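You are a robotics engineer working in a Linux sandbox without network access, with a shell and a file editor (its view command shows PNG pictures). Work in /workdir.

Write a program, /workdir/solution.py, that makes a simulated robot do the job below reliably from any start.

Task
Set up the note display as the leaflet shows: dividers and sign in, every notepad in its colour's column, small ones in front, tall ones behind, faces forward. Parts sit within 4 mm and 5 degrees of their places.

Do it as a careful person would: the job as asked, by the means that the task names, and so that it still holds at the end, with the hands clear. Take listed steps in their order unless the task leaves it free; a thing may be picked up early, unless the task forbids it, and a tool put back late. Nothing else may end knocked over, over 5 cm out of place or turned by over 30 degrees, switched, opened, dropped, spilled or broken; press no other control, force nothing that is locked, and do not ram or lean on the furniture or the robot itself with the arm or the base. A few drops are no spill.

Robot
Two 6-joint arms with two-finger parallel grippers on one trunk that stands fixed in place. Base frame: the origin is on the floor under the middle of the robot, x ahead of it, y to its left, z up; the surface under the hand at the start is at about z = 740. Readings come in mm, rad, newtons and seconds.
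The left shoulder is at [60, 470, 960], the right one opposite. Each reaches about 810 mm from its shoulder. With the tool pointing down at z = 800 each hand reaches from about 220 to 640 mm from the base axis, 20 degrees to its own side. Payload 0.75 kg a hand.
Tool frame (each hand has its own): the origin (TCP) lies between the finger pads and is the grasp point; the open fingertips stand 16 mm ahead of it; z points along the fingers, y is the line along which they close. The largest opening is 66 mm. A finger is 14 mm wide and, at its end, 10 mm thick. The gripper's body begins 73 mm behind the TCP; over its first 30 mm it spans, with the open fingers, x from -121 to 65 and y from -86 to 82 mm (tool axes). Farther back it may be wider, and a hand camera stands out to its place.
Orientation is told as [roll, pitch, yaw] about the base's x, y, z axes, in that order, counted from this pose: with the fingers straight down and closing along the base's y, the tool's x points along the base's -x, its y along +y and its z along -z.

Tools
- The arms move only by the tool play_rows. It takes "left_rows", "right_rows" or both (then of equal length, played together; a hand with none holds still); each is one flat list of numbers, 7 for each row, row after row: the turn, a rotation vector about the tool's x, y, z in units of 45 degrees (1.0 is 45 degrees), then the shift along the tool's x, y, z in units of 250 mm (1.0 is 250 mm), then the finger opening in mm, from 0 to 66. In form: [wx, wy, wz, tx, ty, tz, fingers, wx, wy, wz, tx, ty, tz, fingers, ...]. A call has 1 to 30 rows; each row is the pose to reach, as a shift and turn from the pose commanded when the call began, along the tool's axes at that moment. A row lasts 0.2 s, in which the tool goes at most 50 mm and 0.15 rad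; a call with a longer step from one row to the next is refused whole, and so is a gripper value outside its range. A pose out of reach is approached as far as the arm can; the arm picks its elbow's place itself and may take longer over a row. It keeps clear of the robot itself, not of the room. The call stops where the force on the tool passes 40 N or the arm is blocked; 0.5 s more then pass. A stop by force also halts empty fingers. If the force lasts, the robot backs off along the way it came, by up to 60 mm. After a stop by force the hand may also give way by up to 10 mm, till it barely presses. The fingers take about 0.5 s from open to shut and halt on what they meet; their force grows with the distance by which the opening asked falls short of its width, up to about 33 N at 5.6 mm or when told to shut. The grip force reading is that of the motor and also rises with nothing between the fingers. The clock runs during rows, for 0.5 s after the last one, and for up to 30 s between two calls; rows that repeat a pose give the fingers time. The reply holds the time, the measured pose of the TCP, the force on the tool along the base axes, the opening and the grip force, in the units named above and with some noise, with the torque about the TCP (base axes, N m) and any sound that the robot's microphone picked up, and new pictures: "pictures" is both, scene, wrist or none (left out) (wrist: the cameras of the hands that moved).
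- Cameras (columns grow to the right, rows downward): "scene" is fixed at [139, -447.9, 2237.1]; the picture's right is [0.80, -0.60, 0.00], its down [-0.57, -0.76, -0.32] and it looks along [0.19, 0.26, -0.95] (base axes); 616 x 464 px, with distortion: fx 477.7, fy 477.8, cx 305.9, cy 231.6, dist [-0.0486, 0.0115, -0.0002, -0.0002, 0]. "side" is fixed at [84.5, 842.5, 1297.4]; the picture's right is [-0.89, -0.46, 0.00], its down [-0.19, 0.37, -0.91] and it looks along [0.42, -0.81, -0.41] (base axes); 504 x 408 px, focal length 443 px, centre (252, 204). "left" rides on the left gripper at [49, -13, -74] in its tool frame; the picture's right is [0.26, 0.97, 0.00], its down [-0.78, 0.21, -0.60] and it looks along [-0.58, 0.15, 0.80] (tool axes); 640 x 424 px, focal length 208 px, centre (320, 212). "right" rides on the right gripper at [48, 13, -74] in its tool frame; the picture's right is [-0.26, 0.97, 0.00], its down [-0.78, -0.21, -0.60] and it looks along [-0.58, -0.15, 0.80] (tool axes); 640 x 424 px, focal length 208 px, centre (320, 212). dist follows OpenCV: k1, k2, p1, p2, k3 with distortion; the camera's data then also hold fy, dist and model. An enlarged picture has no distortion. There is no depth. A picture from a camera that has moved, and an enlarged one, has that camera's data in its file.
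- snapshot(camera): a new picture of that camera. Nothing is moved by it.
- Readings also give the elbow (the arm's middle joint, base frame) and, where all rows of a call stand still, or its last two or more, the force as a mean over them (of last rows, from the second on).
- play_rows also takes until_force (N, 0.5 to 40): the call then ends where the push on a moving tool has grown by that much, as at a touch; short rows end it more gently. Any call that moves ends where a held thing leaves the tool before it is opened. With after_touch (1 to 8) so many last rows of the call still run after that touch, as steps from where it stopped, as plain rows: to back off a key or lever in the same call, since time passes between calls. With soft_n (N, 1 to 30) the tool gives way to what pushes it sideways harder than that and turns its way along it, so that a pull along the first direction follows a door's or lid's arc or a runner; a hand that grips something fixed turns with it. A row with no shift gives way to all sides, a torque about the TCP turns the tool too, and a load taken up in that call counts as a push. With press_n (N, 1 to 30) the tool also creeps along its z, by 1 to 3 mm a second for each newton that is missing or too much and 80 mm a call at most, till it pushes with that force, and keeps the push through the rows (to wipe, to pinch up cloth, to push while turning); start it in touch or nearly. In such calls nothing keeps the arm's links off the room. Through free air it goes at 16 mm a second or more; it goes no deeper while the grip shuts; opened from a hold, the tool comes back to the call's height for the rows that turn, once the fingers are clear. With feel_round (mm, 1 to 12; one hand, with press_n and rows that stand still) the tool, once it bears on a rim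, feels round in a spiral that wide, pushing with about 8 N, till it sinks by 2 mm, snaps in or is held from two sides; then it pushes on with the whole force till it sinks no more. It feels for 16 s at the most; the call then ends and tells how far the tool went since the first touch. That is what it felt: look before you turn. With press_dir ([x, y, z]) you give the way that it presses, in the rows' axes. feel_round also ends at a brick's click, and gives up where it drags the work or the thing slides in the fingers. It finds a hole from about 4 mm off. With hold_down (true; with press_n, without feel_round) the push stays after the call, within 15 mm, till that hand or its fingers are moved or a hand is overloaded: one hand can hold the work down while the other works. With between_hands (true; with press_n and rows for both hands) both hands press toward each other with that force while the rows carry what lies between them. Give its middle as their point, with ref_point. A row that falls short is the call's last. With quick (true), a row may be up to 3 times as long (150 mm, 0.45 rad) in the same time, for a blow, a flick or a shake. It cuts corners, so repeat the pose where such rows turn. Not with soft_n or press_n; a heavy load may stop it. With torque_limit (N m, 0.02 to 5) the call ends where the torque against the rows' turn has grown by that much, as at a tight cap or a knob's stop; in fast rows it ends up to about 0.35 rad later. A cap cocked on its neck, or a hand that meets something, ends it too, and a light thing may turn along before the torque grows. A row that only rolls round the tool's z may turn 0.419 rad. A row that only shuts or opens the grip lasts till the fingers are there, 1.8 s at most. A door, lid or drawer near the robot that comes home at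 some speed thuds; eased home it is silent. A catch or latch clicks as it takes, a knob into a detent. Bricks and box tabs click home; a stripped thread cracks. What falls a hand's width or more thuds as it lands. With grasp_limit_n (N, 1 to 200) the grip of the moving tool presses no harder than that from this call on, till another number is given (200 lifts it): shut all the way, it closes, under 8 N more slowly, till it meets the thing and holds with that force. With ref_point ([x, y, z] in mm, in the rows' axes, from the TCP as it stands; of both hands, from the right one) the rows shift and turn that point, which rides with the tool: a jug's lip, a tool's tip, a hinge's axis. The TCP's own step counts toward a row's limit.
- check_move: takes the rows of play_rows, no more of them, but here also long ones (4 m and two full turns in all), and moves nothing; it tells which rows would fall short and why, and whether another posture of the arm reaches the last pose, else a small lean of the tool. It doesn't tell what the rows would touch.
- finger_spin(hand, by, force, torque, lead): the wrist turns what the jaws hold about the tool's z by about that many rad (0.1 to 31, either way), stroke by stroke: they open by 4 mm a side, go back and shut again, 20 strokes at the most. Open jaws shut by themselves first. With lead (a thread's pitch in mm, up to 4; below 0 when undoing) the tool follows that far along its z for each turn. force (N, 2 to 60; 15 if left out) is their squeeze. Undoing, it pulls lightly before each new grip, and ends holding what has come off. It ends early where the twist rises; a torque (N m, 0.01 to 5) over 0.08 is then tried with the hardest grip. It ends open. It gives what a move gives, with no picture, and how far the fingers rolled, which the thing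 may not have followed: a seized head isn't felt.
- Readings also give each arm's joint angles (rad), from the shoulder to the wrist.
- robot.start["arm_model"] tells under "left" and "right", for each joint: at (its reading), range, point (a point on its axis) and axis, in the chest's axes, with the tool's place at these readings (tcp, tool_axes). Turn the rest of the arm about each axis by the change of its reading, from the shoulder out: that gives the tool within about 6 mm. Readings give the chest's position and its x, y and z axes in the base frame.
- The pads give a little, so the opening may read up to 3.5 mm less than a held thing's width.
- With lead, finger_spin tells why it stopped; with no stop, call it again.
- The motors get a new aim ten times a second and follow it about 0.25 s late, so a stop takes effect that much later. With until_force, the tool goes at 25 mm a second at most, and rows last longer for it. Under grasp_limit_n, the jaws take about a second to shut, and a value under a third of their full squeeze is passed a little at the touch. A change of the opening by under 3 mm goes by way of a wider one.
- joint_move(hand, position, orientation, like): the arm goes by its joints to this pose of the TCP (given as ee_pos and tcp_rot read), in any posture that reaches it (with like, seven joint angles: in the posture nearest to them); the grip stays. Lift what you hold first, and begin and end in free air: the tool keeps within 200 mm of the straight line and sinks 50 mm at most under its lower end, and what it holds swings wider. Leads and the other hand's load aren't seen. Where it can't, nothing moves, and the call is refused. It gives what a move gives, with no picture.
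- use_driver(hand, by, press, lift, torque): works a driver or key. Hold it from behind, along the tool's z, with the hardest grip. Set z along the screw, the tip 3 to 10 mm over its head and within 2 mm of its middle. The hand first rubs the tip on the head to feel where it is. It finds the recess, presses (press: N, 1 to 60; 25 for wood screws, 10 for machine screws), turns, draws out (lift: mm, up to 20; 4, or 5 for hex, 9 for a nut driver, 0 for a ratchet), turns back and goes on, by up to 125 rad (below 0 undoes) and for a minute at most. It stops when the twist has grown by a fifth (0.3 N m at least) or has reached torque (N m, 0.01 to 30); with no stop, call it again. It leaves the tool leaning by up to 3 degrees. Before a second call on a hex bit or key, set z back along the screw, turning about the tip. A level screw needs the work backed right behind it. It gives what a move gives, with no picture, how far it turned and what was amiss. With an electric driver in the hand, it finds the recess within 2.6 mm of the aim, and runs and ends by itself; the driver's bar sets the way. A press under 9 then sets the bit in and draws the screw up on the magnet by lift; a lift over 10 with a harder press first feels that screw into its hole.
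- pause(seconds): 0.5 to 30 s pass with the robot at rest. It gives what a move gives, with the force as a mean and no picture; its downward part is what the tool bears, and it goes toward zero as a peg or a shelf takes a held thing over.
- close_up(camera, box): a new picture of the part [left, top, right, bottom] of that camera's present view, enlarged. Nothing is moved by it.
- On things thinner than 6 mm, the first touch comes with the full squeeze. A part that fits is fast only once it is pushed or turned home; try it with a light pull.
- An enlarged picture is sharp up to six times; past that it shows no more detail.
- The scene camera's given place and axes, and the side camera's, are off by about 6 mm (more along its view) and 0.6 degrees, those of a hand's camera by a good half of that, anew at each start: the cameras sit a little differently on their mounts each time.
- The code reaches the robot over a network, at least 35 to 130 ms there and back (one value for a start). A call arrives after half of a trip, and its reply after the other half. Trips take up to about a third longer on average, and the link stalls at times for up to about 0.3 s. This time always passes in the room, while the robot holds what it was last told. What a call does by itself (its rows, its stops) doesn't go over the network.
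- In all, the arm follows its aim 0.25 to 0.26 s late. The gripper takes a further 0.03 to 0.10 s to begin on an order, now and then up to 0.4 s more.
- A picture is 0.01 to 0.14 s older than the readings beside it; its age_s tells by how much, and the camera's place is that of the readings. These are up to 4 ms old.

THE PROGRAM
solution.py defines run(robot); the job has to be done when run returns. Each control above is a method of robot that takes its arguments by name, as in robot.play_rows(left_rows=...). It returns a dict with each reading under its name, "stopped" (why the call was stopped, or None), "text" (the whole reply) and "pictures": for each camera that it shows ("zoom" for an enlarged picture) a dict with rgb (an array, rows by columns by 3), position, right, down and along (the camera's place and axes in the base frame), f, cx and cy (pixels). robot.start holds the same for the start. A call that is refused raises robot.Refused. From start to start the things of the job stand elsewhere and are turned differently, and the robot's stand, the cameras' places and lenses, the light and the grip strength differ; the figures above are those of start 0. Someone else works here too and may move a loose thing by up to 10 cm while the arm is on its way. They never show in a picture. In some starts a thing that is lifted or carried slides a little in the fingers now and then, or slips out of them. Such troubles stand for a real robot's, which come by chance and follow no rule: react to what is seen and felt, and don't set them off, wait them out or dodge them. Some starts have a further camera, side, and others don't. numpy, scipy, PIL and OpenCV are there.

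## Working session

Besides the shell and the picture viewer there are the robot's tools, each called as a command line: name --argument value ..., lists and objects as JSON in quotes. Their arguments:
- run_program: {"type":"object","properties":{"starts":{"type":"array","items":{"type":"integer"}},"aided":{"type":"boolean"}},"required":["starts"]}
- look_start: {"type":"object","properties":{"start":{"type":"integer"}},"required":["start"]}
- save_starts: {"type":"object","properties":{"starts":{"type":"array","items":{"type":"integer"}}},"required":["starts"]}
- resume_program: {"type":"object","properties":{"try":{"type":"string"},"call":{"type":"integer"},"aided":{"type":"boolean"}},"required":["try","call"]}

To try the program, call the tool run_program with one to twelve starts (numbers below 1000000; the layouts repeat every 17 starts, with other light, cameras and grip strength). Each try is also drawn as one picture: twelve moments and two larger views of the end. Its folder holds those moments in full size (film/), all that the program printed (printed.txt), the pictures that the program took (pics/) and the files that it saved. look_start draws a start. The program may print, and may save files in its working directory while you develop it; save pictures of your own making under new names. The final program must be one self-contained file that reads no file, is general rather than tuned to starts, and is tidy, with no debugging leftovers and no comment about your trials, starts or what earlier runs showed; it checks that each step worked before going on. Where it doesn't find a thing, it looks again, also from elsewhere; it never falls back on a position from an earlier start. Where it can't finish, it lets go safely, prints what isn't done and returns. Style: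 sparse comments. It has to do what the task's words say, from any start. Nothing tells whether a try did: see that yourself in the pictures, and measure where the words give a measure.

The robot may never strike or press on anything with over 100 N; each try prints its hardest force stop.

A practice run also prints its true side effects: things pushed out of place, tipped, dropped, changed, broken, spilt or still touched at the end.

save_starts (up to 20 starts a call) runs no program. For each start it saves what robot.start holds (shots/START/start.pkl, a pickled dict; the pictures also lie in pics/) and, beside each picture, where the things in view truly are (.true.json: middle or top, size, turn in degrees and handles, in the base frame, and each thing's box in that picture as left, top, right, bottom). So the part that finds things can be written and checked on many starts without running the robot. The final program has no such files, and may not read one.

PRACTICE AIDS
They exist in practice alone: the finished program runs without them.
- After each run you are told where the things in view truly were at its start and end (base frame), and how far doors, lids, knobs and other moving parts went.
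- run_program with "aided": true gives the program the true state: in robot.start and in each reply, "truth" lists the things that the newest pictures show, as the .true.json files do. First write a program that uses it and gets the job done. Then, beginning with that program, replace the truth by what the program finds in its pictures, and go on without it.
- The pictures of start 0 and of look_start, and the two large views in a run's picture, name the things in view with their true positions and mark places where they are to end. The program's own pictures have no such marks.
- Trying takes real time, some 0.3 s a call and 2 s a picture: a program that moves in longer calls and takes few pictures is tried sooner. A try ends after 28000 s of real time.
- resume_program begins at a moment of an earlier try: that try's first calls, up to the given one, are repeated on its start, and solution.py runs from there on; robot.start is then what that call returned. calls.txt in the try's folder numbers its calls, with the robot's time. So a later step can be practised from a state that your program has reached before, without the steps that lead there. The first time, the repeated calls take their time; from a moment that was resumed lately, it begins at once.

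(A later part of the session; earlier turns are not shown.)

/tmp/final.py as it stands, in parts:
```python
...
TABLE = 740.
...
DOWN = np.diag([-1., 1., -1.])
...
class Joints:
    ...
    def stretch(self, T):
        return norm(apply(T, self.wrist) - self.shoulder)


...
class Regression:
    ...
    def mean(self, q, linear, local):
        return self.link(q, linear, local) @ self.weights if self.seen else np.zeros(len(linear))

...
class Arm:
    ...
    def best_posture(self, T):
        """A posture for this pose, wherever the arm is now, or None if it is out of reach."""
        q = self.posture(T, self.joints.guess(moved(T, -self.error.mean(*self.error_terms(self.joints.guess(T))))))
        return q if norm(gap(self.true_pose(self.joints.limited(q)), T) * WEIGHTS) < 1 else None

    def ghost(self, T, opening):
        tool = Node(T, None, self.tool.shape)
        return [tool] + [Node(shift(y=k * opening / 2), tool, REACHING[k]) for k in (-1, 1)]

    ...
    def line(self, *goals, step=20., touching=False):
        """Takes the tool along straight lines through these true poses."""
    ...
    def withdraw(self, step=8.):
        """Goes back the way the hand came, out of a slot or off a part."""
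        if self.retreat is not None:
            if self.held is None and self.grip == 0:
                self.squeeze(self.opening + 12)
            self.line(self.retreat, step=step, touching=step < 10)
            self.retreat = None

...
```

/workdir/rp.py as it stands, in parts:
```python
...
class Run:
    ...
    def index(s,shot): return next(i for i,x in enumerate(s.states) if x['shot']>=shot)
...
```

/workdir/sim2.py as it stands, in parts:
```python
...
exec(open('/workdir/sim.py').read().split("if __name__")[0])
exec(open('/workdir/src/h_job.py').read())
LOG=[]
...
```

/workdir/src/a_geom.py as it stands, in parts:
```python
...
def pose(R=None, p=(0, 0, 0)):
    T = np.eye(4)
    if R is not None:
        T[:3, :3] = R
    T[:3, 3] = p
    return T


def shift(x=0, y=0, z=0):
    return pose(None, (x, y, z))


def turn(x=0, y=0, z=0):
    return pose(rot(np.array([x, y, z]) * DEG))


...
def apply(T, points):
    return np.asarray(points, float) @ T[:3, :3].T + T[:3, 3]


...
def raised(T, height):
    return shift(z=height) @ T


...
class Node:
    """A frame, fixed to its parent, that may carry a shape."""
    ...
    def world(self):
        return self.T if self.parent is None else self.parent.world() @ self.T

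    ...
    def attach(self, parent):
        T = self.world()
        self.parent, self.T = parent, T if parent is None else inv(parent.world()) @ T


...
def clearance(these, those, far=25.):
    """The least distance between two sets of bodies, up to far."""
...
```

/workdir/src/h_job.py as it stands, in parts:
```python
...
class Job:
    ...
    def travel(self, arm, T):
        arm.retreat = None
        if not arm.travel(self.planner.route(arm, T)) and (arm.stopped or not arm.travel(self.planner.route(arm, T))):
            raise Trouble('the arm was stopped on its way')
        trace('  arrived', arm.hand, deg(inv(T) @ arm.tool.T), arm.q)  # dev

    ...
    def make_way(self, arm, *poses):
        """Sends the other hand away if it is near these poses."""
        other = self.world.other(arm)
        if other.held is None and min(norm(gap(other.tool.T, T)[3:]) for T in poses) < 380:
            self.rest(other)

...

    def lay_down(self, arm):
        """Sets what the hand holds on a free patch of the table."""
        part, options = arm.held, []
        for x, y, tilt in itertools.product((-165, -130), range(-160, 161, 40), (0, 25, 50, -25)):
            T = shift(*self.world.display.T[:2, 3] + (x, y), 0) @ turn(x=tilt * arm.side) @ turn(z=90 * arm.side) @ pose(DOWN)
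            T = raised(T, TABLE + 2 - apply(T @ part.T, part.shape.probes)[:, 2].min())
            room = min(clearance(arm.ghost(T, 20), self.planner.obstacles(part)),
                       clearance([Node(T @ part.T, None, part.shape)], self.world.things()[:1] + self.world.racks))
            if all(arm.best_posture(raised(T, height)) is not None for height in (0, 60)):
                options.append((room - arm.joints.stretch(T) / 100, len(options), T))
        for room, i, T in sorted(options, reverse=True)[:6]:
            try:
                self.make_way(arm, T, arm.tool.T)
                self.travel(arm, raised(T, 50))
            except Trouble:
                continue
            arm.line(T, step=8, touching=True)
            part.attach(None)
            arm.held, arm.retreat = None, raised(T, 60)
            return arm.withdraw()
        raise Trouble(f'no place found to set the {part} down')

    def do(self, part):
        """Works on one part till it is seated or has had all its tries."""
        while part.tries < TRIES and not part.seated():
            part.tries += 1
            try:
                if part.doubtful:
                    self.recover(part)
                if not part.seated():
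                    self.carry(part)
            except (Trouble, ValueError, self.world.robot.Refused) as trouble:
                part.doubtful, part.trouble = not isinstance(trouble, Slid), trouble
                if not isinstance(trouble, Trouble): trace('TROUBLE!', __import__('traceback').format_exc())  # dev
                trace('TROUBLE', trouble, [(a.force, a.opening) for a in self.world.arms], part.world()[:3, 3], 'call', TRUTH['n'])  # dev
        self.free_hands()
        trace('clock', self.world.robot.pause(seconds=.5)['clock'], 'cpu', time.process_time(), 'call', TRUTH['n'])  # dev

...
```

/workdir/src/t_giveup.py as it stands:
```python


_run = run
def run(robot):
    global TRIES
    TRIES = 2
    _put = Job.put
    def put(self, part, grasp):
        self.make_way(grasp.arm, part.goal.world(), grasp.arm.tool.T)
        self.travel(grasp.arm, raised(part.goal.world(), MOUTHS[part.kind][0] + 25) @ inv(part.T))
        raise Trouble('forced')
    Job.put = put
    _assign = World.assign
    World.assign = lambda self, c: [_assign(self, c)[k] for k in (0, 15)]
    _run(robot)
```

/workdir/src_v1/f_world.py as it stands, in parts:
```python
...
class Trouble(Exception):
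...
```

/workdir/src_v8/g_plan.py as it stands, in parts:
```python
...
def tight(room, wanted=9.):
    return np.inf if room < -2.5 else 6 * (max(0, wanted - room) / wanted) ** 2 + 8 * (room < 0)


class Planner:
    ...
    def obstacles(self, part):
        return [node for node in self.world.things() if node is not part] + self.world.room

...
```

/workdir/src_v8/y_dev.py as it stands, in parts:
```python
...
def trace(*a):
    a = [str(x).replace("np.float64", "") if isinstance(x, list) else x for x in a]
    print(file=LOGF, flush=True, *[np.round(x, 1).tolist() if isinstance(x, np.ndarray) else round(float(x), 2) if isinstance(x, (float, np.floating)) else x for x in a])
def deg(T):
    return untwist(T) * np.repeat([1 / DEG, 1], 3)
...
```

```bash
cd /workdir; cat src/e_arm.py
```

```text
class Trouble(Exception):
    pass


class Lost(Trouble):
    """A held part is not seen in the hand."""


class Slid(Trouble):
    """A held part has been seen to lie otherwise in the fingers than planned."""


class Regression:
    """A Gaussian process over an arm's postures: a linear part, and one that holds only near a posture."""

    def __init__(self, length, most):
        self.length, self.most, self.seen, self.factor = length, most, [], None

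    def near(self, a, b):
        d = norm((a[:, None] - b) * [1, 1, 1, .5, .5, .3], axis=2) / self.length
        return (1 + d) * np.exp(-d)

    def add(self, q, linear, local, value, noise):
        self.seen.append((q, linear, local, value, noise))
        if len(self.seen) > self.most:
            Q = np.array([s[0] for s in self.seen])
            del self.seen[np.triu(self.near(Q, Q), 1)[:self.most // 2].sum(1).argmax()]
        qs, linear, local, values, noises = zip(*self.seen)
        self.Q, self.linear, self.local, self.n = np.array(qs), np.vstack(linear), np.vstack(local), len(value)
        K = np.kron(self.near(self.Q, self.Q), np.ones((self.n, self.n))) * (self.local @ self.local.T)
        self.factor = cho_factor(K + self.linear @ self.linear.T + block_diag(*noises))
        self.weights = cho_solve(self.factor, np.concatenate(values))

    def link(self, q, linear, local):
        return linear @ self.linear.T + np.repeat(self.near(q[None], self.Q), self.n) * (local @ self.local.T)

    def mean(self, q, linear, local):
        return self.link(q, linear, local) @ self.weights if self.seen else np.zeros(len(linear))

    def doubt(self, q, linear, local):
        K = linear @ linear.T + local @ local.T
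        if self.seen:
            link = self.link(q, linear, local)
            K = K - link @ cho_solve(self.factor, link.T)
        return K


class Arm:
    """One arm. It learns how far its true pose is from its readings, and how far each joint trails its command."""

    def __init__(self, robot, hand):
        self.robot, self.hand, self.joints = robot, hand, Joints(robot.start, hand)
        self.side = self.joints.side
        self.tool = Node(np.eye(4), None, hand_shape(self.side))
        self.fingers = [Node(np.eye(4), self.tool, finger_shape(k)) for k in (-1, 1)]
        self.links = [Node(np.eye(4), None, LINK) for _ in range(2)]
        self.bodies = [self.tool] + self.fingers + self.links
        self.camera = Node(inv(tool_pose(robot.start, hand)) @ camera_pose(robot.start['pictures'][hand]), self.tool)
        self.error = Regression(.25, 70)
        self.lags = [Regression(.2, 40) for _ in range(6)]
        self.grip, self.held, self.command, self.way, self.stopped = 66., None, None, np.ones(6), None
        self.empty_force, self.least_force, self.retreat = 0., 0., None
        self.update(robot.start)

    def update(self, reply):
        self.read, self.q = tool_pose(reply, self.hand), np.array(reply[self.hand + '_joint angles'])[JOINTS]
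        self.opening, self.force = reply[self.hand + '_opening'], reply[self.hand + '_finger_force']
        self.tool.T = moved(self.read, self.error.mean(*self.error_terms(self.q)))
        for k, finger in zip((-1, 1), self.fingers):
            finger.T = shift(y=k * self.opening / 2)
        for link, T in zip(self.links, self.joints.links(self.q)):
            link.T = T

    def error_terms(self, q):
        T, J = self.joints.forward(q)
        base = np.eye(6)
        base[3:, :3] = np.cross(T[:3, 3] - [450, 0, TABLE], np.eye(3))
        own = np.kron(np.eye(2), T[:3, :3])
        return (q, np.c_[J * .035, base * np.repeat([.008, 8], 3), own * np.repeat([.01, 2.5], 3)],
                np.c_[J * .002, np.diag(np.repeat([.007, 1.5], 3))])

    def doubt(self):
        """The spread of the tool's true pose, in its own axes."""
        own = np.kron(np.eye(2), self.tool.T[:3, :3])
        K = own.T @ self.error.doubt(*self.error_terms(self.q)) @ own
        return np.linalg.cholesky(2 * K + np.diag(np.repeat([.006, 1.], 3)) ** 2)

    def learn(self, L):
        """Takes the tool's present pose, with this spread, as seen."""
        L = np.kron(np.eye(2), self.tool.T[:3, :3]) @ L
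        self.error.add(*self.error_terms(self.q), gap(self.read, self.tool.T), L @ L.T + np.diag(np.repeat([.001, .15], 3)) ** 2)

    def lag_terms(self, q, way):
        T, J = self.joints.forward(q)
        load = (J[5] + np.cross(J[:3].T, T[:3, :3] @ self.joints.wrist * .7)[:, 2]) / 500
        usual = -way * FRICTION - SAG * load * np.where(way * load > 0, 1, [1, .07, -.2, 1, 1, 1])
        return usual, [(q, np.array([[1, w, g, w * g]]) * s, np.array([[1, w]]) * .6 * s)
                       for w, g, s in zip(way, load, [.001, .004, .003, .002, .002, .002])]

    def lag(self, q, way):
        usual, terms = self.lag_terms(q, way)
        return usual + [r.mean(*t)[0] for r, t in zip(self.lags, terms)]

    def lag_now(self):
        J = self.joints.forward(self.q)[1] * WEIGHTS[:, None]
        return np.linalg.solve(J.T @ J + 4 * np.eye(6), J.T @ (gap(self.command, self.read) * WEIGHTS))

    def posture(self, T, q=None):
        """The joint angles at which the tool truly has this pose."""
        q = self.joints.solve(T, self.q if q is None else q)
        for _ in range(2):
            q = self.joints.solve(moved(T, -self.error.mean(*self.error_terms(q))), q)
        return q

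    def best_posture(self, T):
        """A posture for this pose, wherever the arm is now, or None if it is out of reach."""
        q = self.posture(T, self.joints.guess(moved(T, -self.error.mean(*self.error_terms(self.joints.guess(T))))))
        return q if norm(gap(self.true_pose(self.joints.limited(q)), T) * WEIGHTS) < 1 else None

    def ghost(self, T, opening):
        tool = Node(T, None, self.tool.shape)
        return [tool] + [Node(shift(y=k * opening / 2), tool, REACHING[k]) for k in (-1, 1)]

    def ghost_at(self, q):
        """The whole arm, with what it holds, in this posture."""
        hand = self.ghost(self.true_pose(q), self.opening if self.held else self.grip)
        held = [Node(self.held.T, hand[0], self.held.shape)] if self.held else []
        return hand + held + [Node(T, None, LINK) for T in self.joints.links(q)]

    def true_pose(self, q):
        return moved(self.joints.forward(q)[0], self.error.mean(*self.error_terms(q)))

    def jump(self, T, q=None):
        """Goes by the joints through free air, to the posture nearest to this one; afterwards the command is known."""
        angles = Rotation.from_matrix(T[:3, :3] @ DOWN).as_euler('xyz')
        like = {} if q is None else {'like': np.insert(q, 2, 0).tolist()}
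        try:
            reply = self.robot.joint_move(hand=self.hand, position=T[:3, 3].tolist(), orientation=angles.tolist(), **like)
        except self.robot.Refused as refusal:
            trace('REFUSED', refusal)  # dev
            return False
        return self.arrive(reply, T)

    def arrive(self, reply, command):
        self.update(reply)
        self.stopped, self.command = reply['stopped'], self.read if reply['stopped'] else command
        if self.stopped: trace('STOPPED', self.hand, reply['stopped'][:90])  # dev
        if self.held and self.opening < 2 and self.force < self.least_force:
            self.least_force = -np.inf
            raise Trouble(f'the {self.held} slipped in the fingers')
        return not self.stopped

    def commands(self, postures, free):
        """The poses to command so that the joints pass through these postures in spite of their friction."""
        here = self.joints.solve(self.read, self.q)
        lag, turned_at, last, out = self.lag_now(), here.copy(), here, []
        total = np.abs(np.diff([here] + list(postures), axis=0)).sum(0)
        for q in postures:
            going = free & (total > .001) & (np.abs(q - last) > 1e-5)
            way = np.where(going, np.sign(q - last), self.way)
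            turned_at = np.where(way != self.way, last, turned_at)
            lag, last, self.way = np.where(going, self.lag(q, way), lag), q, way
            T, J = self.joints.forward(q)
            out.append(moved(T, -J @ lag))
        return out, going, turned_at

    def play(self, poses, **options):
        path = []
        for T in poses:
            last = path[-1] if path else self.command
            step = untwist(inv(last) @ T)
            n = int(max(norm(step[:3]) / .14, norm(step[3:]) / 47)) + 1
            path += [blend(last, T, (i + 1) / n) for i in range(n)]
        while path:
            part, path = path[:30], path[30:]
            rows = [np.r_[untwist(inv(self.command) @ T) / np.repeat([np.pi / 4, 250], 3), self.grip] for T in part]
            reply = self.robot.play_rows(**{self.hand + '_rows': np.ravel(rows).tolist()}, **options)
            if not self.arrive(reply, part[-1]):
                return False
            if 'out of reach' in reply['text'] or norm(gap(self.command, self.read) * WEIGHTS) > 50:
                # A row that falls short ends the call, and leaves the command unknown.
                trace('SHORT', self.hand, gap(self.command, self.read) * WEIGHTS, self.q, [l[:150] for l in reply['text'].split('\n') if not re.match(r'(left|right)[_ ](ee|tcp|ft|open|fing|joint|elb)|chest|clock', l)])  # dev
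                self.command = self.read
                self.jump(self.read, self.q)
                return False
        return True

    def follow(self, postures, touching=False, free=True):
        poses, going, turned_at = self.commands(postures, free)
        if not self.play(poses):
            return False
        MOVES.append((self.hand, touching, self.q, turned_at, postures[-1], self.joints.solve(self.read, self.q), going, self.way, self.lag_now(), self.lag_terms(self.q, self.way)[0], len(postures)))  # dev
        usual, terms = self.lag_terms(self.q, self.way)
        if not touching and np.abs(self.lag_now() - usual).max() < .03:
            now = self.joints.solve(self.read, self.q)
            for j, miss in enumerate(self.lag_now() - usual):
                went, asked = ((q - turned_at)[j] * self.way[j] for q in (now, postures[-1]))
                if went > .002 or (asked > .002 and going[j]):
                    stuck = 0 if went > .002 else .002 * self.way[j]
                    self.lags[j].add(*terms[j], [miss - stuck], np.eye(1) * (1.2 * SCATTER[j]) ** 2)
        return True

    def travel(self, postures):
        """Follows postures through free air. Where the wrist is nearly straight, rows may take it the wrong way round."""
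        for straight, run in itertools.groupby(postures, lambda q: abs(q[4]) < .2):
            run = list(run)
            if not (all(self.jump(self.commands([q], True)[0][0], q) for q in run[::-3][::-1]) if straight else self.follow(run)):
                return False
        return True

    def line(self, *goals, step=20., touching=False):
        """Takes the tool along straight lines through these true poses."""
        postures, last, q = [], self.tool.T, self.q
        for T in goals:
            d = untwist(inv(last) @ T)
            n = int(max(norm(d[:3]) * 300, norm(d[3:])) / step) + 1
            for i in range(n):
                q = self.posture(blend(last, T, (i + 1) / n), q)
                postures.append(q)
            last = T
        return self.follow(postures, touching)

    def swing(self, *stops, step=30.):
        """The postures that take the joints evenly through these."""
        stops = np.array((self.q,) + stops)
        places = [self.joints.forward(q)[0] for q in stops]
        lengths = [max(norm(d[:3]) * 300, norm(d[3:]), 1) for d in map(gap, places, places[1:])]
        along = np.cumsum([0] + list(np.maximum(lengths, np.abs(np.diff(stops, axis=0)).max(1) * 300)))
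        s = np.linspace(0, 1, int(along[-1] / step) + 4)[1:]
        s = along[-1] * (.5 * s + .5 * s * s * (3 - 2 * s))
        return np.array([np.interp(s, along, angles) for angles in stops.T]).T

    def measure(self, T, point, within, degrees):
        """The way to this pose and the joints' effect on it, at a point of the tool and in units of the tolerance."""
        W = np.eye(6)
        W[3:, :3] = np.cross(self.tool.T[:3, :3] @ point, np.eye(3))
        W /= np.r_[np.broadcast_to(degrees, 3) * DEG, within][:, None]
        return W @ gap(self.tool.T, T), W @ self.joints.forward(self.q)[1]

    def nudge(self, T, point=(0, 0, 0), within=(1, 1, 1), degrees=1., touching=False):
        """A short move by those joints that help more than their friction harms."""
        miss, J = self.measure(T, point, within, degrees)
        options = []
        for used in list(itertools.product((0, 1), repeat=6))[1:]:
            dq = np.linalg.lstsq(J * used, miss, rcond=None)[0]
            scatter = used * np.where(np.sign(dq) == self.way, SCATTER, 1.6 * SCATTER)
            options.append((norm(J @ dq - miss) ** 2 + norm(J * scatter) ** 2, tuple(dq), used))
        cost, dq, used = min(options)
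        s = np.linspace(0, 1, int(norm(gap(self.tool.T, T)[3:]) / 5) + 2)[1:, None]
        return self.follow(self.joints.solve(self.read, self.q) + s * dq, touching, np.array(used, bool))

    def settle(self, T, point=(0, 0, 0), within=(1, 1, 1), degrees=1., tries=4, touching=False):
        """Corrects the pose till that point of the tool is within so many mm (base axes); gives the miss in these units."""
        for k in range(tries + 1):
            miss = np.abs(self.measure(T, point, within, degrees)[0]).max()
            if miss < 1 or k == tries:
                trace('  settled', k, self.measure(T, point, (1, 1, 1), 1)[0])  # dev
                return miss
            if not self.nudge(T, point, within, degrees, touching):
                return np.inf

    def squeeze(self, opening, **options):
        self.grip = float(min(opening, 66))
        return self.play([self.command] * 2, **options)

    def shut_on(self, thick):
        """Shuts the fingers and tells whether they met something so thick. A card shows only in the motor's force."""
        self.squeeze(0)
        self.least_force = min(.9 * self.force, 1.12 * self.empty_force)
        return abs(self.opening - thick) < 1.8 + thick / 15 and self.force > 1.03 * self.empty_force

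    def withdraw(self, step=8.):
        """Goes back the way the hand came, out of a slot or off a part."""
        if self.retreat is not None:
            if self.held is None and self.grip == 0:
                self.squeeze(self.opening + 12)
            self.line(self.retreat, step=step, touching=step < 10)
            self.retreat = None

    def view(self, points=None):
        """A picture of the hand's camera; with points, a close one of them."""
        if points is None:
            reply = self.robot.snapshot(camera=self.hand)
            self.wide = View(reply['pictures'][self.hand], self.camera)
            return self.wide
        return close_view(self.robot, self.hand, self.wide, points)
```

```bash
cd /workdir; cat src/g_plan.py
```

```text
# ---------------------------------------------------------------- choosing the grasps

class Grasp:
    """The tool's pose in a part's frame, and the part's thickness there."""

    def __init__(self, arm, T, thick, cost=0.):
        self.arm, self.T, self.thick, self.cost = arm, T, thick, cost
        self.opening, self.parting = min(66, thick + (14 if thick < 2 else 11)), thick + 8
        self.entry = self.exit = self.ending = None
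        self.across = abs(T[0, 1]) < .5

    def like(self, other):
        return self.arm is other.arm and norm(gap(self.T, other.T) * WEIGHTS) < 50


def pinch(arm, tip, tilt, roll, thick, cost, lean=0.):
    """A grasp across the part's thickness; above 0 its tilt points the fingers along the part's y."""
    T = shift(*tip) @ turn(y=lean) @ turn(x=tilt) @ turn(z=roll) @ pose(DOWN) @ shift(z=-16)
    return Grasp(arm, T, thick, cost)


def header_pinch(arm, part, y, tilt, roll, cost, depth=18):
    (x0, z0), (x1, top) = HEADERS[part.kind]
    slope = (x1 - x0) / (top - z0)
    z = max(BLOCKS[part.kind] + 6 + 4 * abs(np.sin(tilt * DEG)), top - 8 - depth * np.cos(tilt * DEG))
    return pinch(arm, (x0 + slope * (z - z0), y, z), tilt, roll, .5, cost, slope / DEG)


def usual_grasps(arm, part):
    """Grasps from above and from the arm's own side."""
    side, found = arm.side, []
    if part.kind == 'divider':
        for tilt, (y, z) in itertools.product(range(15, 56, 5), ((8, 77), (-12, 63), (-30, 52))):
            found.append(pinch(arm, (0, y, z), tilt, 90, 4.8, (8 - y) / 80))
    elif part.kind == 'sign':
        for tilt, y in itertools.product(range(10, 61, 10), (0, 25, 50)):
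            found.append(pinch(arm, (0, -side * y, 60), side * tilt, side * 90, 4., 0))
    else:
        for tilt, y in itertools.product(range(0, 61, 10), (-10, 0, 10, 20)):
            found += [header_pinch(arm, part, -side * y, side * tilt, side * roll, .5 * (roll < 0))
                      for roll in ((90, -90) if tilt <= 20 else (90,))]
        for tilt, y in itertools.product(range(20, 61, 10), (8, 16, 22)):
            found.append(pinch(arm, (0, -side * y, BLOCKS[part.kind] - 17), side * tilt, side * 90, 9.3, .1))
    for grasp in found:
        grasp.cost += .5 * (np.arccos(-grasp.T[2, 2]) / (60 * DEG)) ** 2 + .4 * (grasp.T[1, 3] / (.7 * part.shape.hi[1])) ** 2
    return found


def odd_grasps(arm, part):
    """Grasps from all round."""
    plate, found = part.shape.solids[0], []
    middle, rims = plate.points.mean(0), plate.planes[np.abs(plate.planes[:, 0]) < .5]
    for tilt in range(0, 360, 20):
        across, way = turn(x=tilt)[:3, 1], -turn(x=tilt)[:3, 2]
        for offset in np.abs((plate.points - middle) @ across).max() * np.array([-.55, 0, .55]):
            start, slope = middle + offset * across, rims[:, :3] @ way
            tip = start + way * (22 - ((rims[:, :3] @ start + rims[:, 3])[slope < -1e-6] / slope[slope < -1e-6]).min())
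            if (rims[:, :3] @ tip + rims[:, 3]).max() < -8:
                cost = .8 + (norm(tip - middle) / 60) ** 2
                found += [pinch(arm, tip, tilt, roll, 2 * plate.points[:, 0].max() + .1, cost) for roll in (90, -90)]
    if part.kind in ROWS:
        found += [header_pinch(arm, part, y, tilt, roll, 1.2 + (18 - depth) / 15, depth)
                  for (y, depth), tilt, roll in itertools.product(((-20, 18), (0, 18), (20, 18), (-12, 3), (12, 3)), range(-60, 61, 20), (90, -90))]
    return found


def from_above(part, tip, heading, lean=0.):
    """The tool's pose, in a lying part's frame, with the fingertips at this point and pointing down."""
    down = aimed(np.array([-np.sign(part.world()[2, 0]), 0, 0]), UP, (0, 0, 0))
    return shift(*tip) @ turn(x=heading) @ turn(z=lean) @ down @ shift(z=-TIP - abs(lean) / 8)


def flat_grasps(arm, part):
    """For a part on its face or back: from above, across a place that is narrow enough."""
    spans = {'small': [((1.2, y, 26.3), 0, 51.7) for y in (-12, 12)],
             'divider': [((-2.4 * np.sign(part.world()[2, 0]), -53.8, 24.8), 18.3, 55.5)]}.get(part.kind, [])
    return [Grasp(arm, from_above(part, tip, heading, lean) @ turn(z=roll), width, 1 + abs(lean) / 9)
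            for (tip, heading, width), lean, roll in itertools.product(spans, (0, -18, 18), (0, 180))]


def tight(room, wanted=9.):
    return np.inf if room < -2.5 else 6 * (max(0, wanted - room) / wanted) ** 2 + 8 * (room < 0)


class Planner:
    def __init__(self, world):
        self.world = world

    def obstacles(self, part):
        return [node for node in self.world.things() if node is not part] + self.world.room

    def cost(self, grasp, part, W, lift, opening):
        """How awkward it is to hold the part so at this pose and straight above it."""
        arm, T = grasp.arm, W @ grasp.T
        stretch = max(arm.joints.stretch(raised(T, h)) for h in (0, lift))
        if stretch > 605:
            return np.inf
        hand, table = arm.ghost(T, opening), self.world.room[:1]
        if clearance(hand[1:], table, 0) < -1.5:
            return np.inf
        room = min(clearance(hand, [node for node in self.obstacles(part) if node not in table], 10),
                   clearance(hand[:1], table, 10) - 3, clearance(hand[:1], [Node(W, None, part.shape)], 10) + 6)
        return tight(room) + .5 * (max(0, stretch - 555) / 20) ** 2

    def strain(self, grasp, W, lift):
        """How near the arm comes to a straight elbow or wrist, at this pose of the part and straight above it."""
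        postures = [grasp.arm.best_posture(raised(W @ grasp.T, h)) for h in (0, lift)]
        if any(q is None for q in postures) or postures[0][4] * postures[1][4] < 0 and abs(postures[0][3]) < 1.2:
            return np.inf
        return max(8 * max(0, 1 - abs(q[4]) / .35) ** 2 + 12 * max(0, 1 - (q[2] - .2) / .8) ** 2 for q in postures)

    def picking(self, grasp, part):
        """The cost of taking the part so where it is. Sets the ways in and out."""
        W, arm, lift = part.world(), grasp.arm, 70 if 9 < grasp.thick < 10 else 50
        cost = self.cost(grasp, part, W, lift, grasp.opening)
        if np.isfinite(cost):
            cost += self.strain(grasp, W, lift) + 3 * sum(grasp.like(other) for other in part.missed)
        grasp.entry, grasp.exit = UP, 45 * UP
        if part.parent is part.rack or not np.isfinite(cost):
            return cost
        T, obstacles = W @ grasp.T, self.obstacles(part)
        back = -T[:3, 2]
        ways = [way / norm(way) for way in (UP, back, UP + back, W[:3, 2], W[:3, 0] + UP, UP - W[:3, 0]) if way[2] > .1]
        rooms = [min(clearance(arm.ghost(shift(*way * d) @ T, grasp.opening), obstacles, 10) for d in (15, 32, 55))
                 if abs(way @ T[:3, 1]) < .1 and way @ back > .4 and arm.best_posture(shift(*way * 60) @ T) is not None else -9 for way in ways]
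        grasp.entry, cost = ways[np.argmax(rooms)], cost + tight(max(rooms)) / 2
        options = []
        for way in ways:
            rooms = []
            while len(rooms) < 11 and (len(rooms) < 4 or rooms[-1] < 9):
                M = shift(*way * 11 * (len(rooms) + 1))
                rooms.append(clearance(arm.ghost(M @ T, grasp.thick) + [Node(M @ W, None, part.shape)], obstacles, 10))
            far = arm.joints.stretch(M @ T) > 605
            options.append((max(0, -min(rooms)) + .3 * max(0, 5 - rooms[-1]) + 1 - way[2] + 5 * far, len(options), M[:3, 3]))
        grasp.exit = min(options)[2]
        return cost + min(options)[0]

    def putting(self, grasp, part):
        """The least cost of letting go at the part's place. Sets the part's pose for it, in the place's frame."""
        options, lift = [], MOUTHS[part.kind][0] + 10
        most = {'tall': 2, 'square': 3.5, 'small': 4.5}.get(part.kind, 0)
        for height, lean, cost in ((1.5, 0, 0), (4, 0, .4), (2.5, .55, .6), (7, 0, 1.2), (4, 1, 1.6), (7, .55, 1.8), (7, 1, 2.4)):
            if not options or min(options)[0] > cost:
                E = shift(z=height) @ turn(y=-lean * most)
                options.append((cost + self.cost(grasp, part, part.goal.world() @ E, lift, grasp.parting), len(options), E))
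        cost, i, grasp.ending = min(options)
        return cost + self.strain(grasp, part.goal.world() @ grasp.ending, lift) if np.isfinite(cost) else cost

    def meeting(self, part, give, take):
        """The cost of passing the part on between these grasps, and its pose for that."""
        a, b = give.arm.ghost(give.T, give.opening + 6), take.arm.ghost(take.T, take.opening + 6)
        cost = tight(clearance(a, b, 24) - 6, 18.)
        if not np.isfinite(cost):
            return cost, None
        left, right = (g.T[:3, 2] for g in sorted((give, take), key=lambda g: g.arm.side))
        level, options = inv(aimed(-left - right, right - left, (0, 0, 0))), []
        if norm(rotvec(level)) < 21 * DEG:
            level = np.eye(4)
        for x, y, z, roll, pitch in itertools.product((-135, -100), (-60, -20, 20), (245, 285), (0, -20, 20), (0, -30, 30)):
            W = (shift(self.world.display.T[0, 3] + x, y, TABLE + z) @ turn(x=roll) @ turn(y=pitch) @ level
                 @ shift(*-(give.T + take.T)[:3, 3] / 2))
            stretch = max(g.arm.joints.stretch(W @ g.T) for g in (give, take))
            extra = (max(0, stretch - 520) / 30) ** 2 + .3 * (z > 245) + .1 * (x < -100) + .7 * bool(roll) + .7 * bool(pitch)
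            options.append((extra, len(options), W))
        best = np.inf, None
        for extra, i, W in sorted(options)[:40:1 if level[2, 2] > .999 else 2]:
            if cost + extra >= best[0]:
                break
            extra += sum(max(self.strain(g, W @ g.T @ shift(z=z) @ inv(g.T), 0) for z in (0, -55)) for g in (give, take))
            bodies = [Node(W, None, part.shape)] + [n for g in (give, take) for n in g.arm.ghost(W @ g.T, g.opening)]
            if cost + extra < best[0] and clearance(bodies, self.obstacles(part)) > 20:
                best = cost + extra, W
        return best

    def chain(self, part, grasps, held):
        """The cheapest run of grasps from picking to putting. The costs are only worked out where they may matter."""
        own = np.array([g.cost for g in grasps])
        first, last, known = np.where(np.arange(len(own)) > 0, np.inf, 0) if held else own.copy(), 0 * own, {}
        ways, tips, sides = (np.array(v) for v in zip(*((g.T[:3, 2], apply(g.T, (0, 0, 8)), g.arm.side) for g in grasps)))
        angle = np.arccos(np.clip(ways @ ways.T, -1, 1)) / DEG
        links = np.where((sides[:, None] != sides) & (np.abs(angle - 105) < 56) & (norm(tips[:, None] - tips, axis=2) > 20),
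                         3 + own + (np.maximum(0, np.abs(angle - 100) - 25) / 25) ** 2, np.inf)
        last[[g.across or apply(g.T, (0, 0, -60))[2] < .75 * part.shape.hi[2] for g in grasps]] = np.inf
        last[(np.abs(tips + 8 * ways) > part.shape.hi - 4)[:, 1:].any(1)] = np.inf
        links[:, [g.across for g in grasps]] = np.inf
        for _ in range(3000):
            to_go = [last]
            for _ in range(3):
                to_go.append((links + to_go[-1]).min(1))
            passes, i = divmod((first + to_go).argmin(), len(own))
            total, run = first[i] + to_go[passes][i], [i]
            if total > 40:
                break
            for k in reversed(range(passes)):
                run.append((links[run[-1]] + to_go[k]).argmin())
            if not held and ('pick', i) not in known:
                first[i] += known.setdefault(('pick', i), self.picking(grasps[i], part))
            elif ('put', run[-1]) not in known:
                last[run[-1]] += known.setdefault(('put', run[-1]), self.putting(grasps[run[-1]], part))
            else:
                new = next(((a, b) for a, b in zip(run, run[1:]) if ('pass', a, b) not in known), None)
                if new is None:
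                    return total, [grasps[k] for k in run], [known['pass', a, b][1] for a, b in zip(run, run[1:])]
                links[new] += known.setdefault(('pass', *new), self.meeting(part, *(grasps[k] for k in new)))[0]
        return np.inf, None, None

    def plan(self, part):
        """The grasps to take the part through, from the present one if it is held, and its poses for passing it on."""
        held = [Grasp(arm, inv(part.T), arm.opening + .3) for arm in self.world.arms if arm.held is part]
        grasps, best = held + [g for arm in self.world.arms for g in usual_grasps(arm, part)], (np.inf,)
        if part.parent is not None:
            best = self.chain(part, grasps, held)
        if best[0] > 13:
            kinds = [odd_grasps] + [flat_grasps] * part.lying()
            grasps += [g for kind in kinds for arm in self.world.arms for g in kind(arm, part)]
            best = min(best, self.chain(part, grasps, held), key=lambda b: b[0])
        if not np.isfinite(best[0]):
            return None, None
        trace('PLAN', part, best[0], *[describe(g) for g in best[1]], deg(best[1][-1].ending)[[1, 5]], *[W[:3, 3] for W in best[2]])  # dev
        return best[1:]

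    def push(self, part):
        """Where shut fingers start to push a leaning pad's upper edge toward its foot, and how far they go."""
        W, options = part.world(), []
        top = apply(W, (0, 0, part.shape.hi[2]))
        way = (W[:3, 3] - top) * [1, 1, 0]
        length, way = norm(way) - 29 + .15 * (top[2] - TABLE), way / norm(way)
        frame = inv(W) @ aimed(UP, np.cross(UP, way * np.sign(way[0])), top - 23 * way - 9 * UP)
        for arm, tilt in itertools.product(self.world.arms, range(0, 51, 10)):
            push = Grasp(arm, frame @ pinch(arm, (0, 0, 0), arm.side * tilt, arm.side * 90, 0, 0).T, 0)
            push.exit = way
            cost = self.cost(push, part, W, 45, 1) + tilt / 60
            if np.isfinite(cost):
                options.append((cost + max(self.strain(push, shift(*way * d) @ W, 45) for d in (0, length)), len(options), push))
        if not options or not np.isfinite(min(options)[0]):
            raise Trouble(f'the {part} leans on its neighbour, out of reach')
        return min(options)[2], length

    def post(self, arm, target, normal, busy):
        """A pose from which this hand's camera sees a face at the target well, clear of the busy bodies."""
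        options, obstacles = [], self.obstacles(None) + busy
        for heading, dip, distance in itertools.product(range(5, 66, 15), range(25, 56, 10), (240, 290, 340, 400)):
            frame = turn(z=heading * arm.side) @ turn(y=dip)
            T = shift(*target) @ frame @ shift(-distance) @ turn(y=14 - 90) @ pose(DOWN) @ shift(-48, 0, 74)
            cost = 4 * (1 - abs(frame[:3, 0] @ normal)) ** 2 + distance / 300 + (max(0, arm.joints.stretch(T) - 540) / 30) ** 2
            options.append((cost + norm(gap(arm.tool.T, T) * WEIGHTS) / 2000, len(options), T))
        best = np.inf, None
        for cost, i, T in sorted(options):
            if cost >= best[0]:
                break
            q = arm.best_posture(T)
            if q is not None:
                cost += tight(clearance(arm.ghost_at(q), obstacles, 60) - 20, 40.) + 3 * max(0, 1 - q[4] / .35)
                best = min(best, (cost, T), key=lambda o: o[0])
        trace('  post', arm.hand, best[0], target, best[1][:3, 3] if best[1] is not None else None)  # dev
        if best[1] is None:
            raise Trouble('no place found to watch from')
        return best[1]

    def route(self, arm, T):
        """Postures that take the hand, with what it holds, through free air to this pose."""
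        goal = arm.best_posture(T)
        if goal is None:
            goal = arm.joints.limited(arm.posture(T))
            if norm(gap(arm.true_pose(goal), T) * WEIGHTS) > 15:
                raise Trouble('the place is out of reach')
        obstacles = self.obstacles(arm.held) + self.world.other(arm).bodies
        ends = [(q, clearance(arm.ghost_at(q), obstacles)) for q in (arm.q, goal)]

        def spare(q):
            wanted = min(22, *(room - 2 + 50 * np.abs(q - end).max() for end, room in ends))
            return clearance(arm.ghost_at(q), obstacles) - wanted

        def weakest(stops, bound):
            """The least room to spare on the way through these postures, with the leg and the posture that have it."""
            worst = np.inf, 0, stops[0]
            for leg, (a, b) in enumerate(zip(stops, stops[1:])):
                steps = np.linspace(a, b, int(np.abs(b - a).max() / .035) + 3)
                for q in steps[np.argsort(np.arange(len(steps)) % 4, kind='stable')]:
                    worst = min(worst, (spare(q), leg, q), key=lambda w: w[0])
                    if worst[0] <= bound:
                        return worst
            return worst

        def lifted(q, height):
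            T = raised(arm.true_pose(q), height)
            out = apply(T, arm.joints.wrist) - arm.joints.shoulder
            return arm.joints.limited(arm.posture(shift(*(-out[:2] * max(0, norm(out) - 585) / norm(out[:2]) * 1.1)) @ T, q))

        def choose(options, best):
            for stops in options:
                if best[0] < 0:
                    best = max(best, (*weakest(stops, best[0]), stops), key=lambda b: b[0])
            return best

        best = choose(([arm.q] + [lifted(q, h) for q, h in ((arm.q, up), (goal, down)) if h] + [goal]
                       for up, down in ((0, 0), (0, 40), (40, 40), (90, 40), (40, 90), (100, 100), (150, 100), (100, 150))), (-np.inf,))
        first = best[0]  # dev
        for repair in range(8):
            least, leg, q, stops = best
            if least >= 0:
                break
            ways = [UP, UP + [-1, 0, 0], [-1, 0, 0], UP + [0, 1, 0], UP + [0, -1, 0], [0, 1, 0], [0, -1, 0], UP + [1, 0, 0]]
            vias = (arm.joints.displaced(q, np.multiply(way, far)) for far in (15, 35, 70, 120, 180) for way in ways)
            legs = choose(([stops[leg], via, stops[leg + 1]] for via in vias if spare(via) >= 0), (least + .5, 0, q, None))[3]
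            if legs is None:
                break
            best = choose([stops[:leg] + legs + stops[leg + 2:]], (-np.inf,))
        trace('  route', arm.hand, first, repair, best[0], len(best[3]), np.array([e[1] for e in ends]))  # dev
        if best[0] < -4 and clearance(arm.ghost_at(best[2]), obstacles) < 8:
            raise Trouble('no free way found')
        return arm.swing(*best[3][1:])
```

```bash
cd /workdir; cp -r src src_v9; python3 - <<'E'
p='src/h_job.py'; s=open(p).read()
a=s.index("    def lay_down(self, arm):"); b=s.index("    def do(self, part):")
s=s[:a]+'''    def lay_down(self, arm):
        """Lays what the hand holds before the display, as low as can be, so that it only sinks onto its face or back."""
        part, options, (front, middle) = arm.held, [], self.world.display.T[:2, 3] - (92, 0)
        others = self.planner.obstacles(part)
        for y, tilt, lean in itertools.product(range(-160, 161, 40), range(-20, 71, 10), (60, 45, 30, 15)):
            T = turn(y=-lean) @ turn(x=tilt * arm.side) @ turn(z=90 * arm.side) @ pose(DOWN)
            points = apply(T @ part.T, part.shape.probes)
            T = shift(front - points[:, 0].max(), middle + y - points[:, 1].mean(), TABLE + 2 - points[:, 2].min()) @ T
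            if 300 < arm.joints.stretch(T) < 600:
                room = min(clearance(arm.ghost(T, 24), others, 20),
                           clearance([Node(T @ part.T, None, part.shape)], [node for node in others if node not in self.world.room], 20))
                options.append((tight(room, 12.) + apply(T @ part.T, part.middle)[2] / 10 + abs(y) / 400, len(options), T))
        for cost, i, T in sorted(option for option in options if np.isfinite(option[0]))[:60]:
            away = raised(T @ shift(z=-55), 15)
            if any(arm.best_posture(end) is None for end in (T, raised(T, 50), away)):
                continue
            try:
                self.make_way(arm, T, arm.tool.T)
                self.travel(arm, raised(T, 50))
            except Trouble:
                continue
            arm.line(T, step=8, touching=True)
            trace('LAID', part, cost, deg(part.world()))  # dev
            part.attach(None)
            arm.held, arm.retreat = None, away
            return arm.withdraw()
        raise Trouble(f'no place found to set the {part} down')

'''+s[b:]
open(p,'w').write(s)
E
sed -i 's/for k in (0, 15)/for k in (0, 5, 9, 15)/' src/t_giveup.py; ./build.sh src/g_plan.py src/h_job.py src/t_giveup.py; grep -n "def clearance" -A22 src/*.py | cut -d- -f3- | head -40; grep -n "def assign" -A22 src/f_world.py; grep -n "def attach" -A8 src/*.py; grep -n "def things" -A5 src/f_world.py
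```

```text
src/a_geom.py:164:def clearance(these, those, far=25.):
    """The least distance between two sets of bodies, up to far."""
    (A, middle_a, half_a), (B, middle_b, half_b) = bounds(these), bounds(those)
    apart = (np.abs(middle_a[:, None] - middle_b) - half_a[:, None] - half_b).max(2)
    for i, j in zip(*np.unravel_index(np.argsort(apart, None), apart.shape)):
        if apart[i, j] > max(far, 0):
            break
        for one, other, T in ((these[i], those[j], inv(B[j]) @ A[i]), (those[j], these[i], inv(A[i]) @ B[j])):
            p, shape = apply(T, one.shape.probes), other.shape
            p = p[np.maximum(shape.lo - p, p - shape.hi).max(1) < far]
            if len(p):
                depths = (shape.planes.reshape(-1, 4) @ np.vstack([p.T, np.ones(len(p))])).reshape(len(shape.planes), -1, len(p))
                far = min(far, depths.max(1).min())
    return far
219:    def assign(self, columns):
220-        """Gives each part its place and lists them in the leaflet's order."""
221-        order = []
222-        dividers = sorted((p for p in self.parts if p.kind == 'divider'), key=lambda p: -p.world()[1, 3])
223-        for part, y in zip(dividers, (PITCH, 0, -PITCH)):
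224-            part.goal = Node(shift(-.6, y, 10.2) @ turn(z=-90), self.display)
225-            order.append(part)
226-        for kind, (x, z) in ROWS.items():
227-            for k, colour in enumerate(columns):
228-                part = next(p for p in self.parts if (p.kind, p.colour) == (kind, colour))
229-                part.goal = Node(shift(x, (1.5 - k) * PITCH - .3 * np.sign(1.5 - k) * (k in (0, 3)), z), self.display)
230-                order.append(part)
231-        self.parts[-1].goal = Node(shift(77.8, 0, 154.8), self.display)
232-        return order + self.parts[-1:]
233-
234-    def name_colours(self):
235-        if any(rack.missing for rack in self.racks[:2]):
236-            return
237-        for kind in ROWS:
238-            pads, samples = [p for p in self.parts if p.kind == kind], []
239-            for pad in pads:
240-                view, top = self.sights[pad.rack], BLOCKS[kind]
241-                spots = np.vstack([corners((-3, -1), range(-32, 33, 4), [top]), corners([-4.7], range(-32, 33, 8), range(25, int(top), 5))])
src/a_geom.py:152:    def attach(self, parent):
src/a_geom.py-153-        T = self.world()
src/a_geom.py-154-        self.parent, self.T = parent, T if parent is None else inv(parent.world()) @ T
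src/a_geom.py-155-
src/a_geom.py-156-
src/a_geom.py-157-def bounds(nodes):
src/a_geom.py-158-    """The bodies' poses, and the middles and half sizes of upright boxes round them."""
src/a_geom.py-159-    W = np.array([node.world() for node in nodes])
src/a_geom.py-160-    lo, hi = np.array([(node.shape.lo, node.shape.hi) for node in nodes]).transpose(1, 0, 2)[..., None]
70:    def things(self):
71-        return [node for node in [self.display] + self.racks + self.parts if not node.missing and not (node.parent or node).missing]
72-
73-    def group(self, root):
74-        return [node for node in self.things() if node.under(root)]
75-
```

run_program --starts '[48,49,50]' --aided true

```text
start 48: the program ran to its end; ended at 404 s after 256 calls; force stops 0; side effects: none; picture: runs/044_start48/film.png
truly, at the start (base frame, mm): small bagged notepad middle [412.0, 181.0, 784.0], turned -93.0 degrees; small bagged notepad middle [452.0, 179.0, 784.0], turned -93.0 degrees; square bagged notepad middle [492.0, 178.0, 796.0], turned -93.0 degrees; square bagged notepad middle [532.0, 176.0, 796.0], turned -93.0 degrees; tall bagged notepad middle [572.0, 174.0, 812.0], turned -93.0 degrees; tall bagged notepad middle [612.0, 172.0, 812.0], turned -93.0 degrees; small bagged notepad middle [368.0, -335.0, 784.0], turned -91.0 degrees; small bagged notepad middle [408.0, -336.0, 784.0], turned -91.0 degrees; square bagged notepad middle [448.0, -336.0, 796.0], turned -91.0 degrees; square bagged notepad middle [488.0, -337.0, 796.0], turned -91.0 degrees; tall bagged notepad middle [528.0, -338.0, 812.0], turned -91.0 degrees; tall bagged notepad middle [568.0, -338.0, 812.0], turned -91.0 degrees; display divider middle [534.0, -432.0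, 805.0], turned -91.0 degrees; display divider middle [534.0, -462.0, 805.0], turned -91.0 degrees; display divider middle [533.0, -492.0, 805.0], turned -91.0 degrees; header sign middle [487.0, 278.0, 788.0], turned -1.0 degrees
truly, at the end (base frame, mm): small bagged notepad middle [412.0, 181.0, 784.0], turned -92.0 degrees; small bagged notepad middle [452.0, 179.0, 784.0], turned -92.0 degrees; square bagged notepad middle [365.0, -196.0, 747.0], turned 115.0 degrees; square bagged notepad middle [532.0, 176.0, 796.0], turned -93.0 degrees; tall bagged notepad middle [572.0, 174.0, 812.0], turned -93.0 degrees; tall bagged notepad middle [612.0, 172.0, 812.0], turned -93.0 degrees; small bagged notepad middle [368.0, -335.0, 784.0], turned -91.0 degrees; small bagged notepad middle [408.0, -336.0, 784.0], turned -91.0 degrees; square bagged notepad middle [448.0, -336.0, 796.0], turned -91.0 degrees; square bagged notepad middle [488.0, -337.0, 796.0], turned -91.0 degrees; tall bagged notepad middle [360.0, 28.0, 745.0], turned -99.0 degrees; tall bagged notepad middle [568.0, -338.0, 812.0], turned -91.0 degrees; display divider middle [389.0, -108.0, 742.0], turned 161.0 degrees; display divider middle [533.0, -464.0, 805.0], turned -92.0 degrees; display divider middle [532.0, -494.0, 805.0], turned -92.0 degrees; header sign middle [397.0, 11.0, 752.0], turned -85.0 degrees
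Not done: the pink small notepad (it is not in its place)
Not done: the blue small notepad (it is not in its place)
Not done: the green square notepad (forced)
Not done: the yellow square notepad (it is not in its place)
Not done: the blue tall notepad (it is not in its place)
Not done: the pink tall notepad (it is not in its place)
Not done: the yellow small notepad (it is not in its place)
Not done: the green small notepad (it is not in its place)
Not done: the pink square notepad (it is not in its place)
Not done: the blue square notepad (it is not in its place)
Not done: the green tall notepad (forced)
Not done: the yellow tall notepad (it is not in its place)
Not done: the divider (forced)
Not done: the divider (it is not in its place)
Not done: the divider (it is not in its place)
Not done: the sign (forced)

start 49: the program ran to its end; ended at 499 s after 322 calls; force stops 0; side effects: none; picture: runs/044_start49/film.png
truly, at the start (base frame, mm): small bagged notepad middle [356.0, 165.0, 784.0], turned -91.0 degrees; small bagged notepad middle [396.0, 164.0, 784.0], turned -91.0 degrees; square bagged notepad middle [436.0, 163.0, 796.0], turned -91.0 degrees; square bagged notepad middle [476.0, 162.0, 796.0], turned -91.0 degrees; tall bagged notepad middle [516.0, 161.0, 812.0], turned -91.0 degrees; tall bagged notepad middle [556.0, 160.0, 812.0], turned -91.0 degrees; small bagged notepad middle [401.0, -357.0, 784.0], turned -88.0 degrees; small bagged notepad middle [441.0, -356.0, 784.0], turned -88.0 degrees; square bagged notepad middle [481.0, -355.0, 796.0], turned -88.0 degrees; square bagged notepad middle [521.0, -353.0, 796.0], turned -88.0 degrees; tall bagged notepad middle [561.0, -352.0, 812.0], turned -88.0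 degrees; tall bagged notepad middle [601.0, -351.0, 812.0], turned -88.0 degrees; display divider middle [514.0, -454.0, 805.0], turned -78.0 degrees; display divider middle [520.0, -483.0, 805.0], turned -78.0 degrees; display divider middle [527.0, -512.0, 805.0], turned -78.0 degrees; header sign middle [534.0, 322.0, 788.0], turned 3.0 degrees
truly, at the end (base frame, mm): small bagged notepad middle [356.0, 165.0, 784.0], turned -91.0 degrees; small bagged notepad middle [396.0, 164.0, 784.0], turned -91.0 degrees; square bagged notepad middle [395.0, -248.0, 745.0], turned 177.0 degrees; square bagged notepad middle [476.0, 162.0, 796.0], turned -91.0 degrees; tall bagged notepad middle [516.0, 161.0, 812.0], turned -91.0 degrees; tall bagged notepad middle [556.0, 160.0, 812.0], turned -91.0 degrees; small bagged notepad middle [401.0, -357.0, 784.0], turned -88.0 degrees; small bagged notepad middle [441.0, -356.0, 784.0], turned -88.0 degrees; square bagged notepad middle [481.0, -355.0, 796.0], turned -88.0 degrees; square bagged notepad middle [513.0, -354.0, 796.0], turned -88.0 degrees; tall bagged notepad middle [371.0, 22.0, 745.0], turned -95.0 degrees; tall bagged notepad middle [601.0, -351.0, 812.0], turned -88.0 degrees; display divider middle [389.0, -108.0, 742.0], turned 126.0 degrees; display divider middle [520.0, -484.0, 805.0], turned -78.0 degrees; display divider middle [527.0, -513.0, 805.0], turned -78.0 degrees; header sign middle [389.0, 8.0, 752.0], turned -98.0 degrees
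Not done: the pink small notepad (it is not in its place)
Not done: the blue small notepad (it is not in its place)
Not done: the green square notepad (forced)
Not done: the yellow square notepad (it is not in its place)
Not done: the blue tall notepad (it is not in its place)
Not done: the pink tall notepad (it is not in its place)
Not done: the yellow small notepad (it is not in its place)
Not done: the green small notepad (it is not in its place)
Not done: the pink square notepad (it is not in its place)
Not done: the blue square notepad (it is not in its place)
Not done: the green tall notepad (forced)
Not done: the yellow tall notepad (it is not in its place)
Not done: the divider (forced)
Not done: the divider (it is not in its place)
Not done: the divider (it is not in its place)
Not done: the sign (forced)

start 50: the program ran to its end; ended at 395 s after 241 calls; force stops 0; side effects: none; picture: runs/044_start50/film.png
truly, at the start (base frame, mm): small bagged notepad middle [375.0, 177.0, 784.0], turned -89.0 degrees; small bagged notepad middle [415.0, 178.0, 784.0], turned -89.0 degrees; square bagged notepad middle [455.0, 179.0, 796.0], turned -89.0 degrees; square bagged notepad middle [495.0, 179.0, 796.0], turned -89.0 degrees; tall bagged notepad middle [535.0, 180.0, 812.0], turned -89.0 degrees; tall bagged notepad middle [575.0, 181.0, 812.0], turned -89.0 degrees; small bagged notepad middle [368.0, -356.0, 784.0], turned -86.0 degrees; small bagged notepad middle [408.0, -353.0, 784.0], turned -86.0 degrees; square bagged notepad middle [448.0, -350.0, 796.0], turned -86.0 degrees; square bagged notepad middle [487.0, -347.0, 796.0], turned -86.0 degrees; tall bagged notepad middle [527.0, -344.0, 812.0], turned -86.0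 degrees; tall bagged notepad middle [567.0, -342.0, 812.0], turned -86.0 degrees; display divider middle [612.0, -496.0, 805.0], turned -128.0 degrees; display divider middle [594.0, -520.0, 805.0], turned -128.0 degrees; display divider middle [576.0, -544.0, 805.0], turned -128.0 degrees; header sign middle [504.0, 328.0, 788.0], turned 9.0 degrees
truly, at the end (base frame, mm): small bagged notepad middle [375.0, 177.0, 784.0], turned -89.0 degrees; small bagged notepad middle [415.0, 178.0, 784.0], turned -89.0 degrees; square bagged notepad middle [385.0, -251.0, 745.0], turned 89.0 degrees; square bagged notepad middle [495.0, 179.0, 796.0], turned -89.0 degrees; tall bagged notepad middle [535.0, 180.0, 812.0], turned -89.0 degrees; tall bagged notepad middle [575.0, 181.0, 812.0], turned -89.0 degrees; small bagged notepad middle [368.0, -356.0, 784.0], turned -86.0 degrees; small bagged notepad middle [408.0, -353.0, 784.0], turned -86.0 degrees; square bagged notepad middle [448.0, -350.0, 796.0], turned -86.0 degrees; square bagged notepad middle [487.0, -347.0, 796.0], turned -86.0 degrees; tall bagged notepad middle [369.0, 27.0, 745.0], turned -97.0 degrees; tall bagged notepad middle [567.0, -341.0, 812.0], turned -86.0 degrees; display divider middle [387.0, -109.0, 742.0], turned 127.0 degrees; display divider middle [594.0, -520.0, 805.0], turned -128.0 degrees; display divider middle [576.0, -544.0, 805.0], turned -128.0 degrees; header sign middle [397.0, 17.0, 752.0], turned -88.0 degrees
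Not done: the pink small notepad (it is not in its place)
Not done: the blue small notepad (it is not in its place)
Not done: the green square notepad (forced)
Not done: the yellow square notepad (it is not in its place)
Not done: the blue tall notepad (it is not in its place)
Not done: the pink tall notepad (it is not in its place)
Not done: the yellow small notepad (it is not in its place)
Not done: the green small notepad (it is not in its place)
Not done: the pink square notepad (it is not in its place)
Not done: the blue square notepad (it is not in its place)
Not done: the green tall notepad (forced)
Not done: the yellow tall notepad (it is not in its place)
Not done: the divider (forced)
Not done: the divider (it is not in its place)
Not done: the divider (it is not in its place)
Not done: the sign (forced)
```

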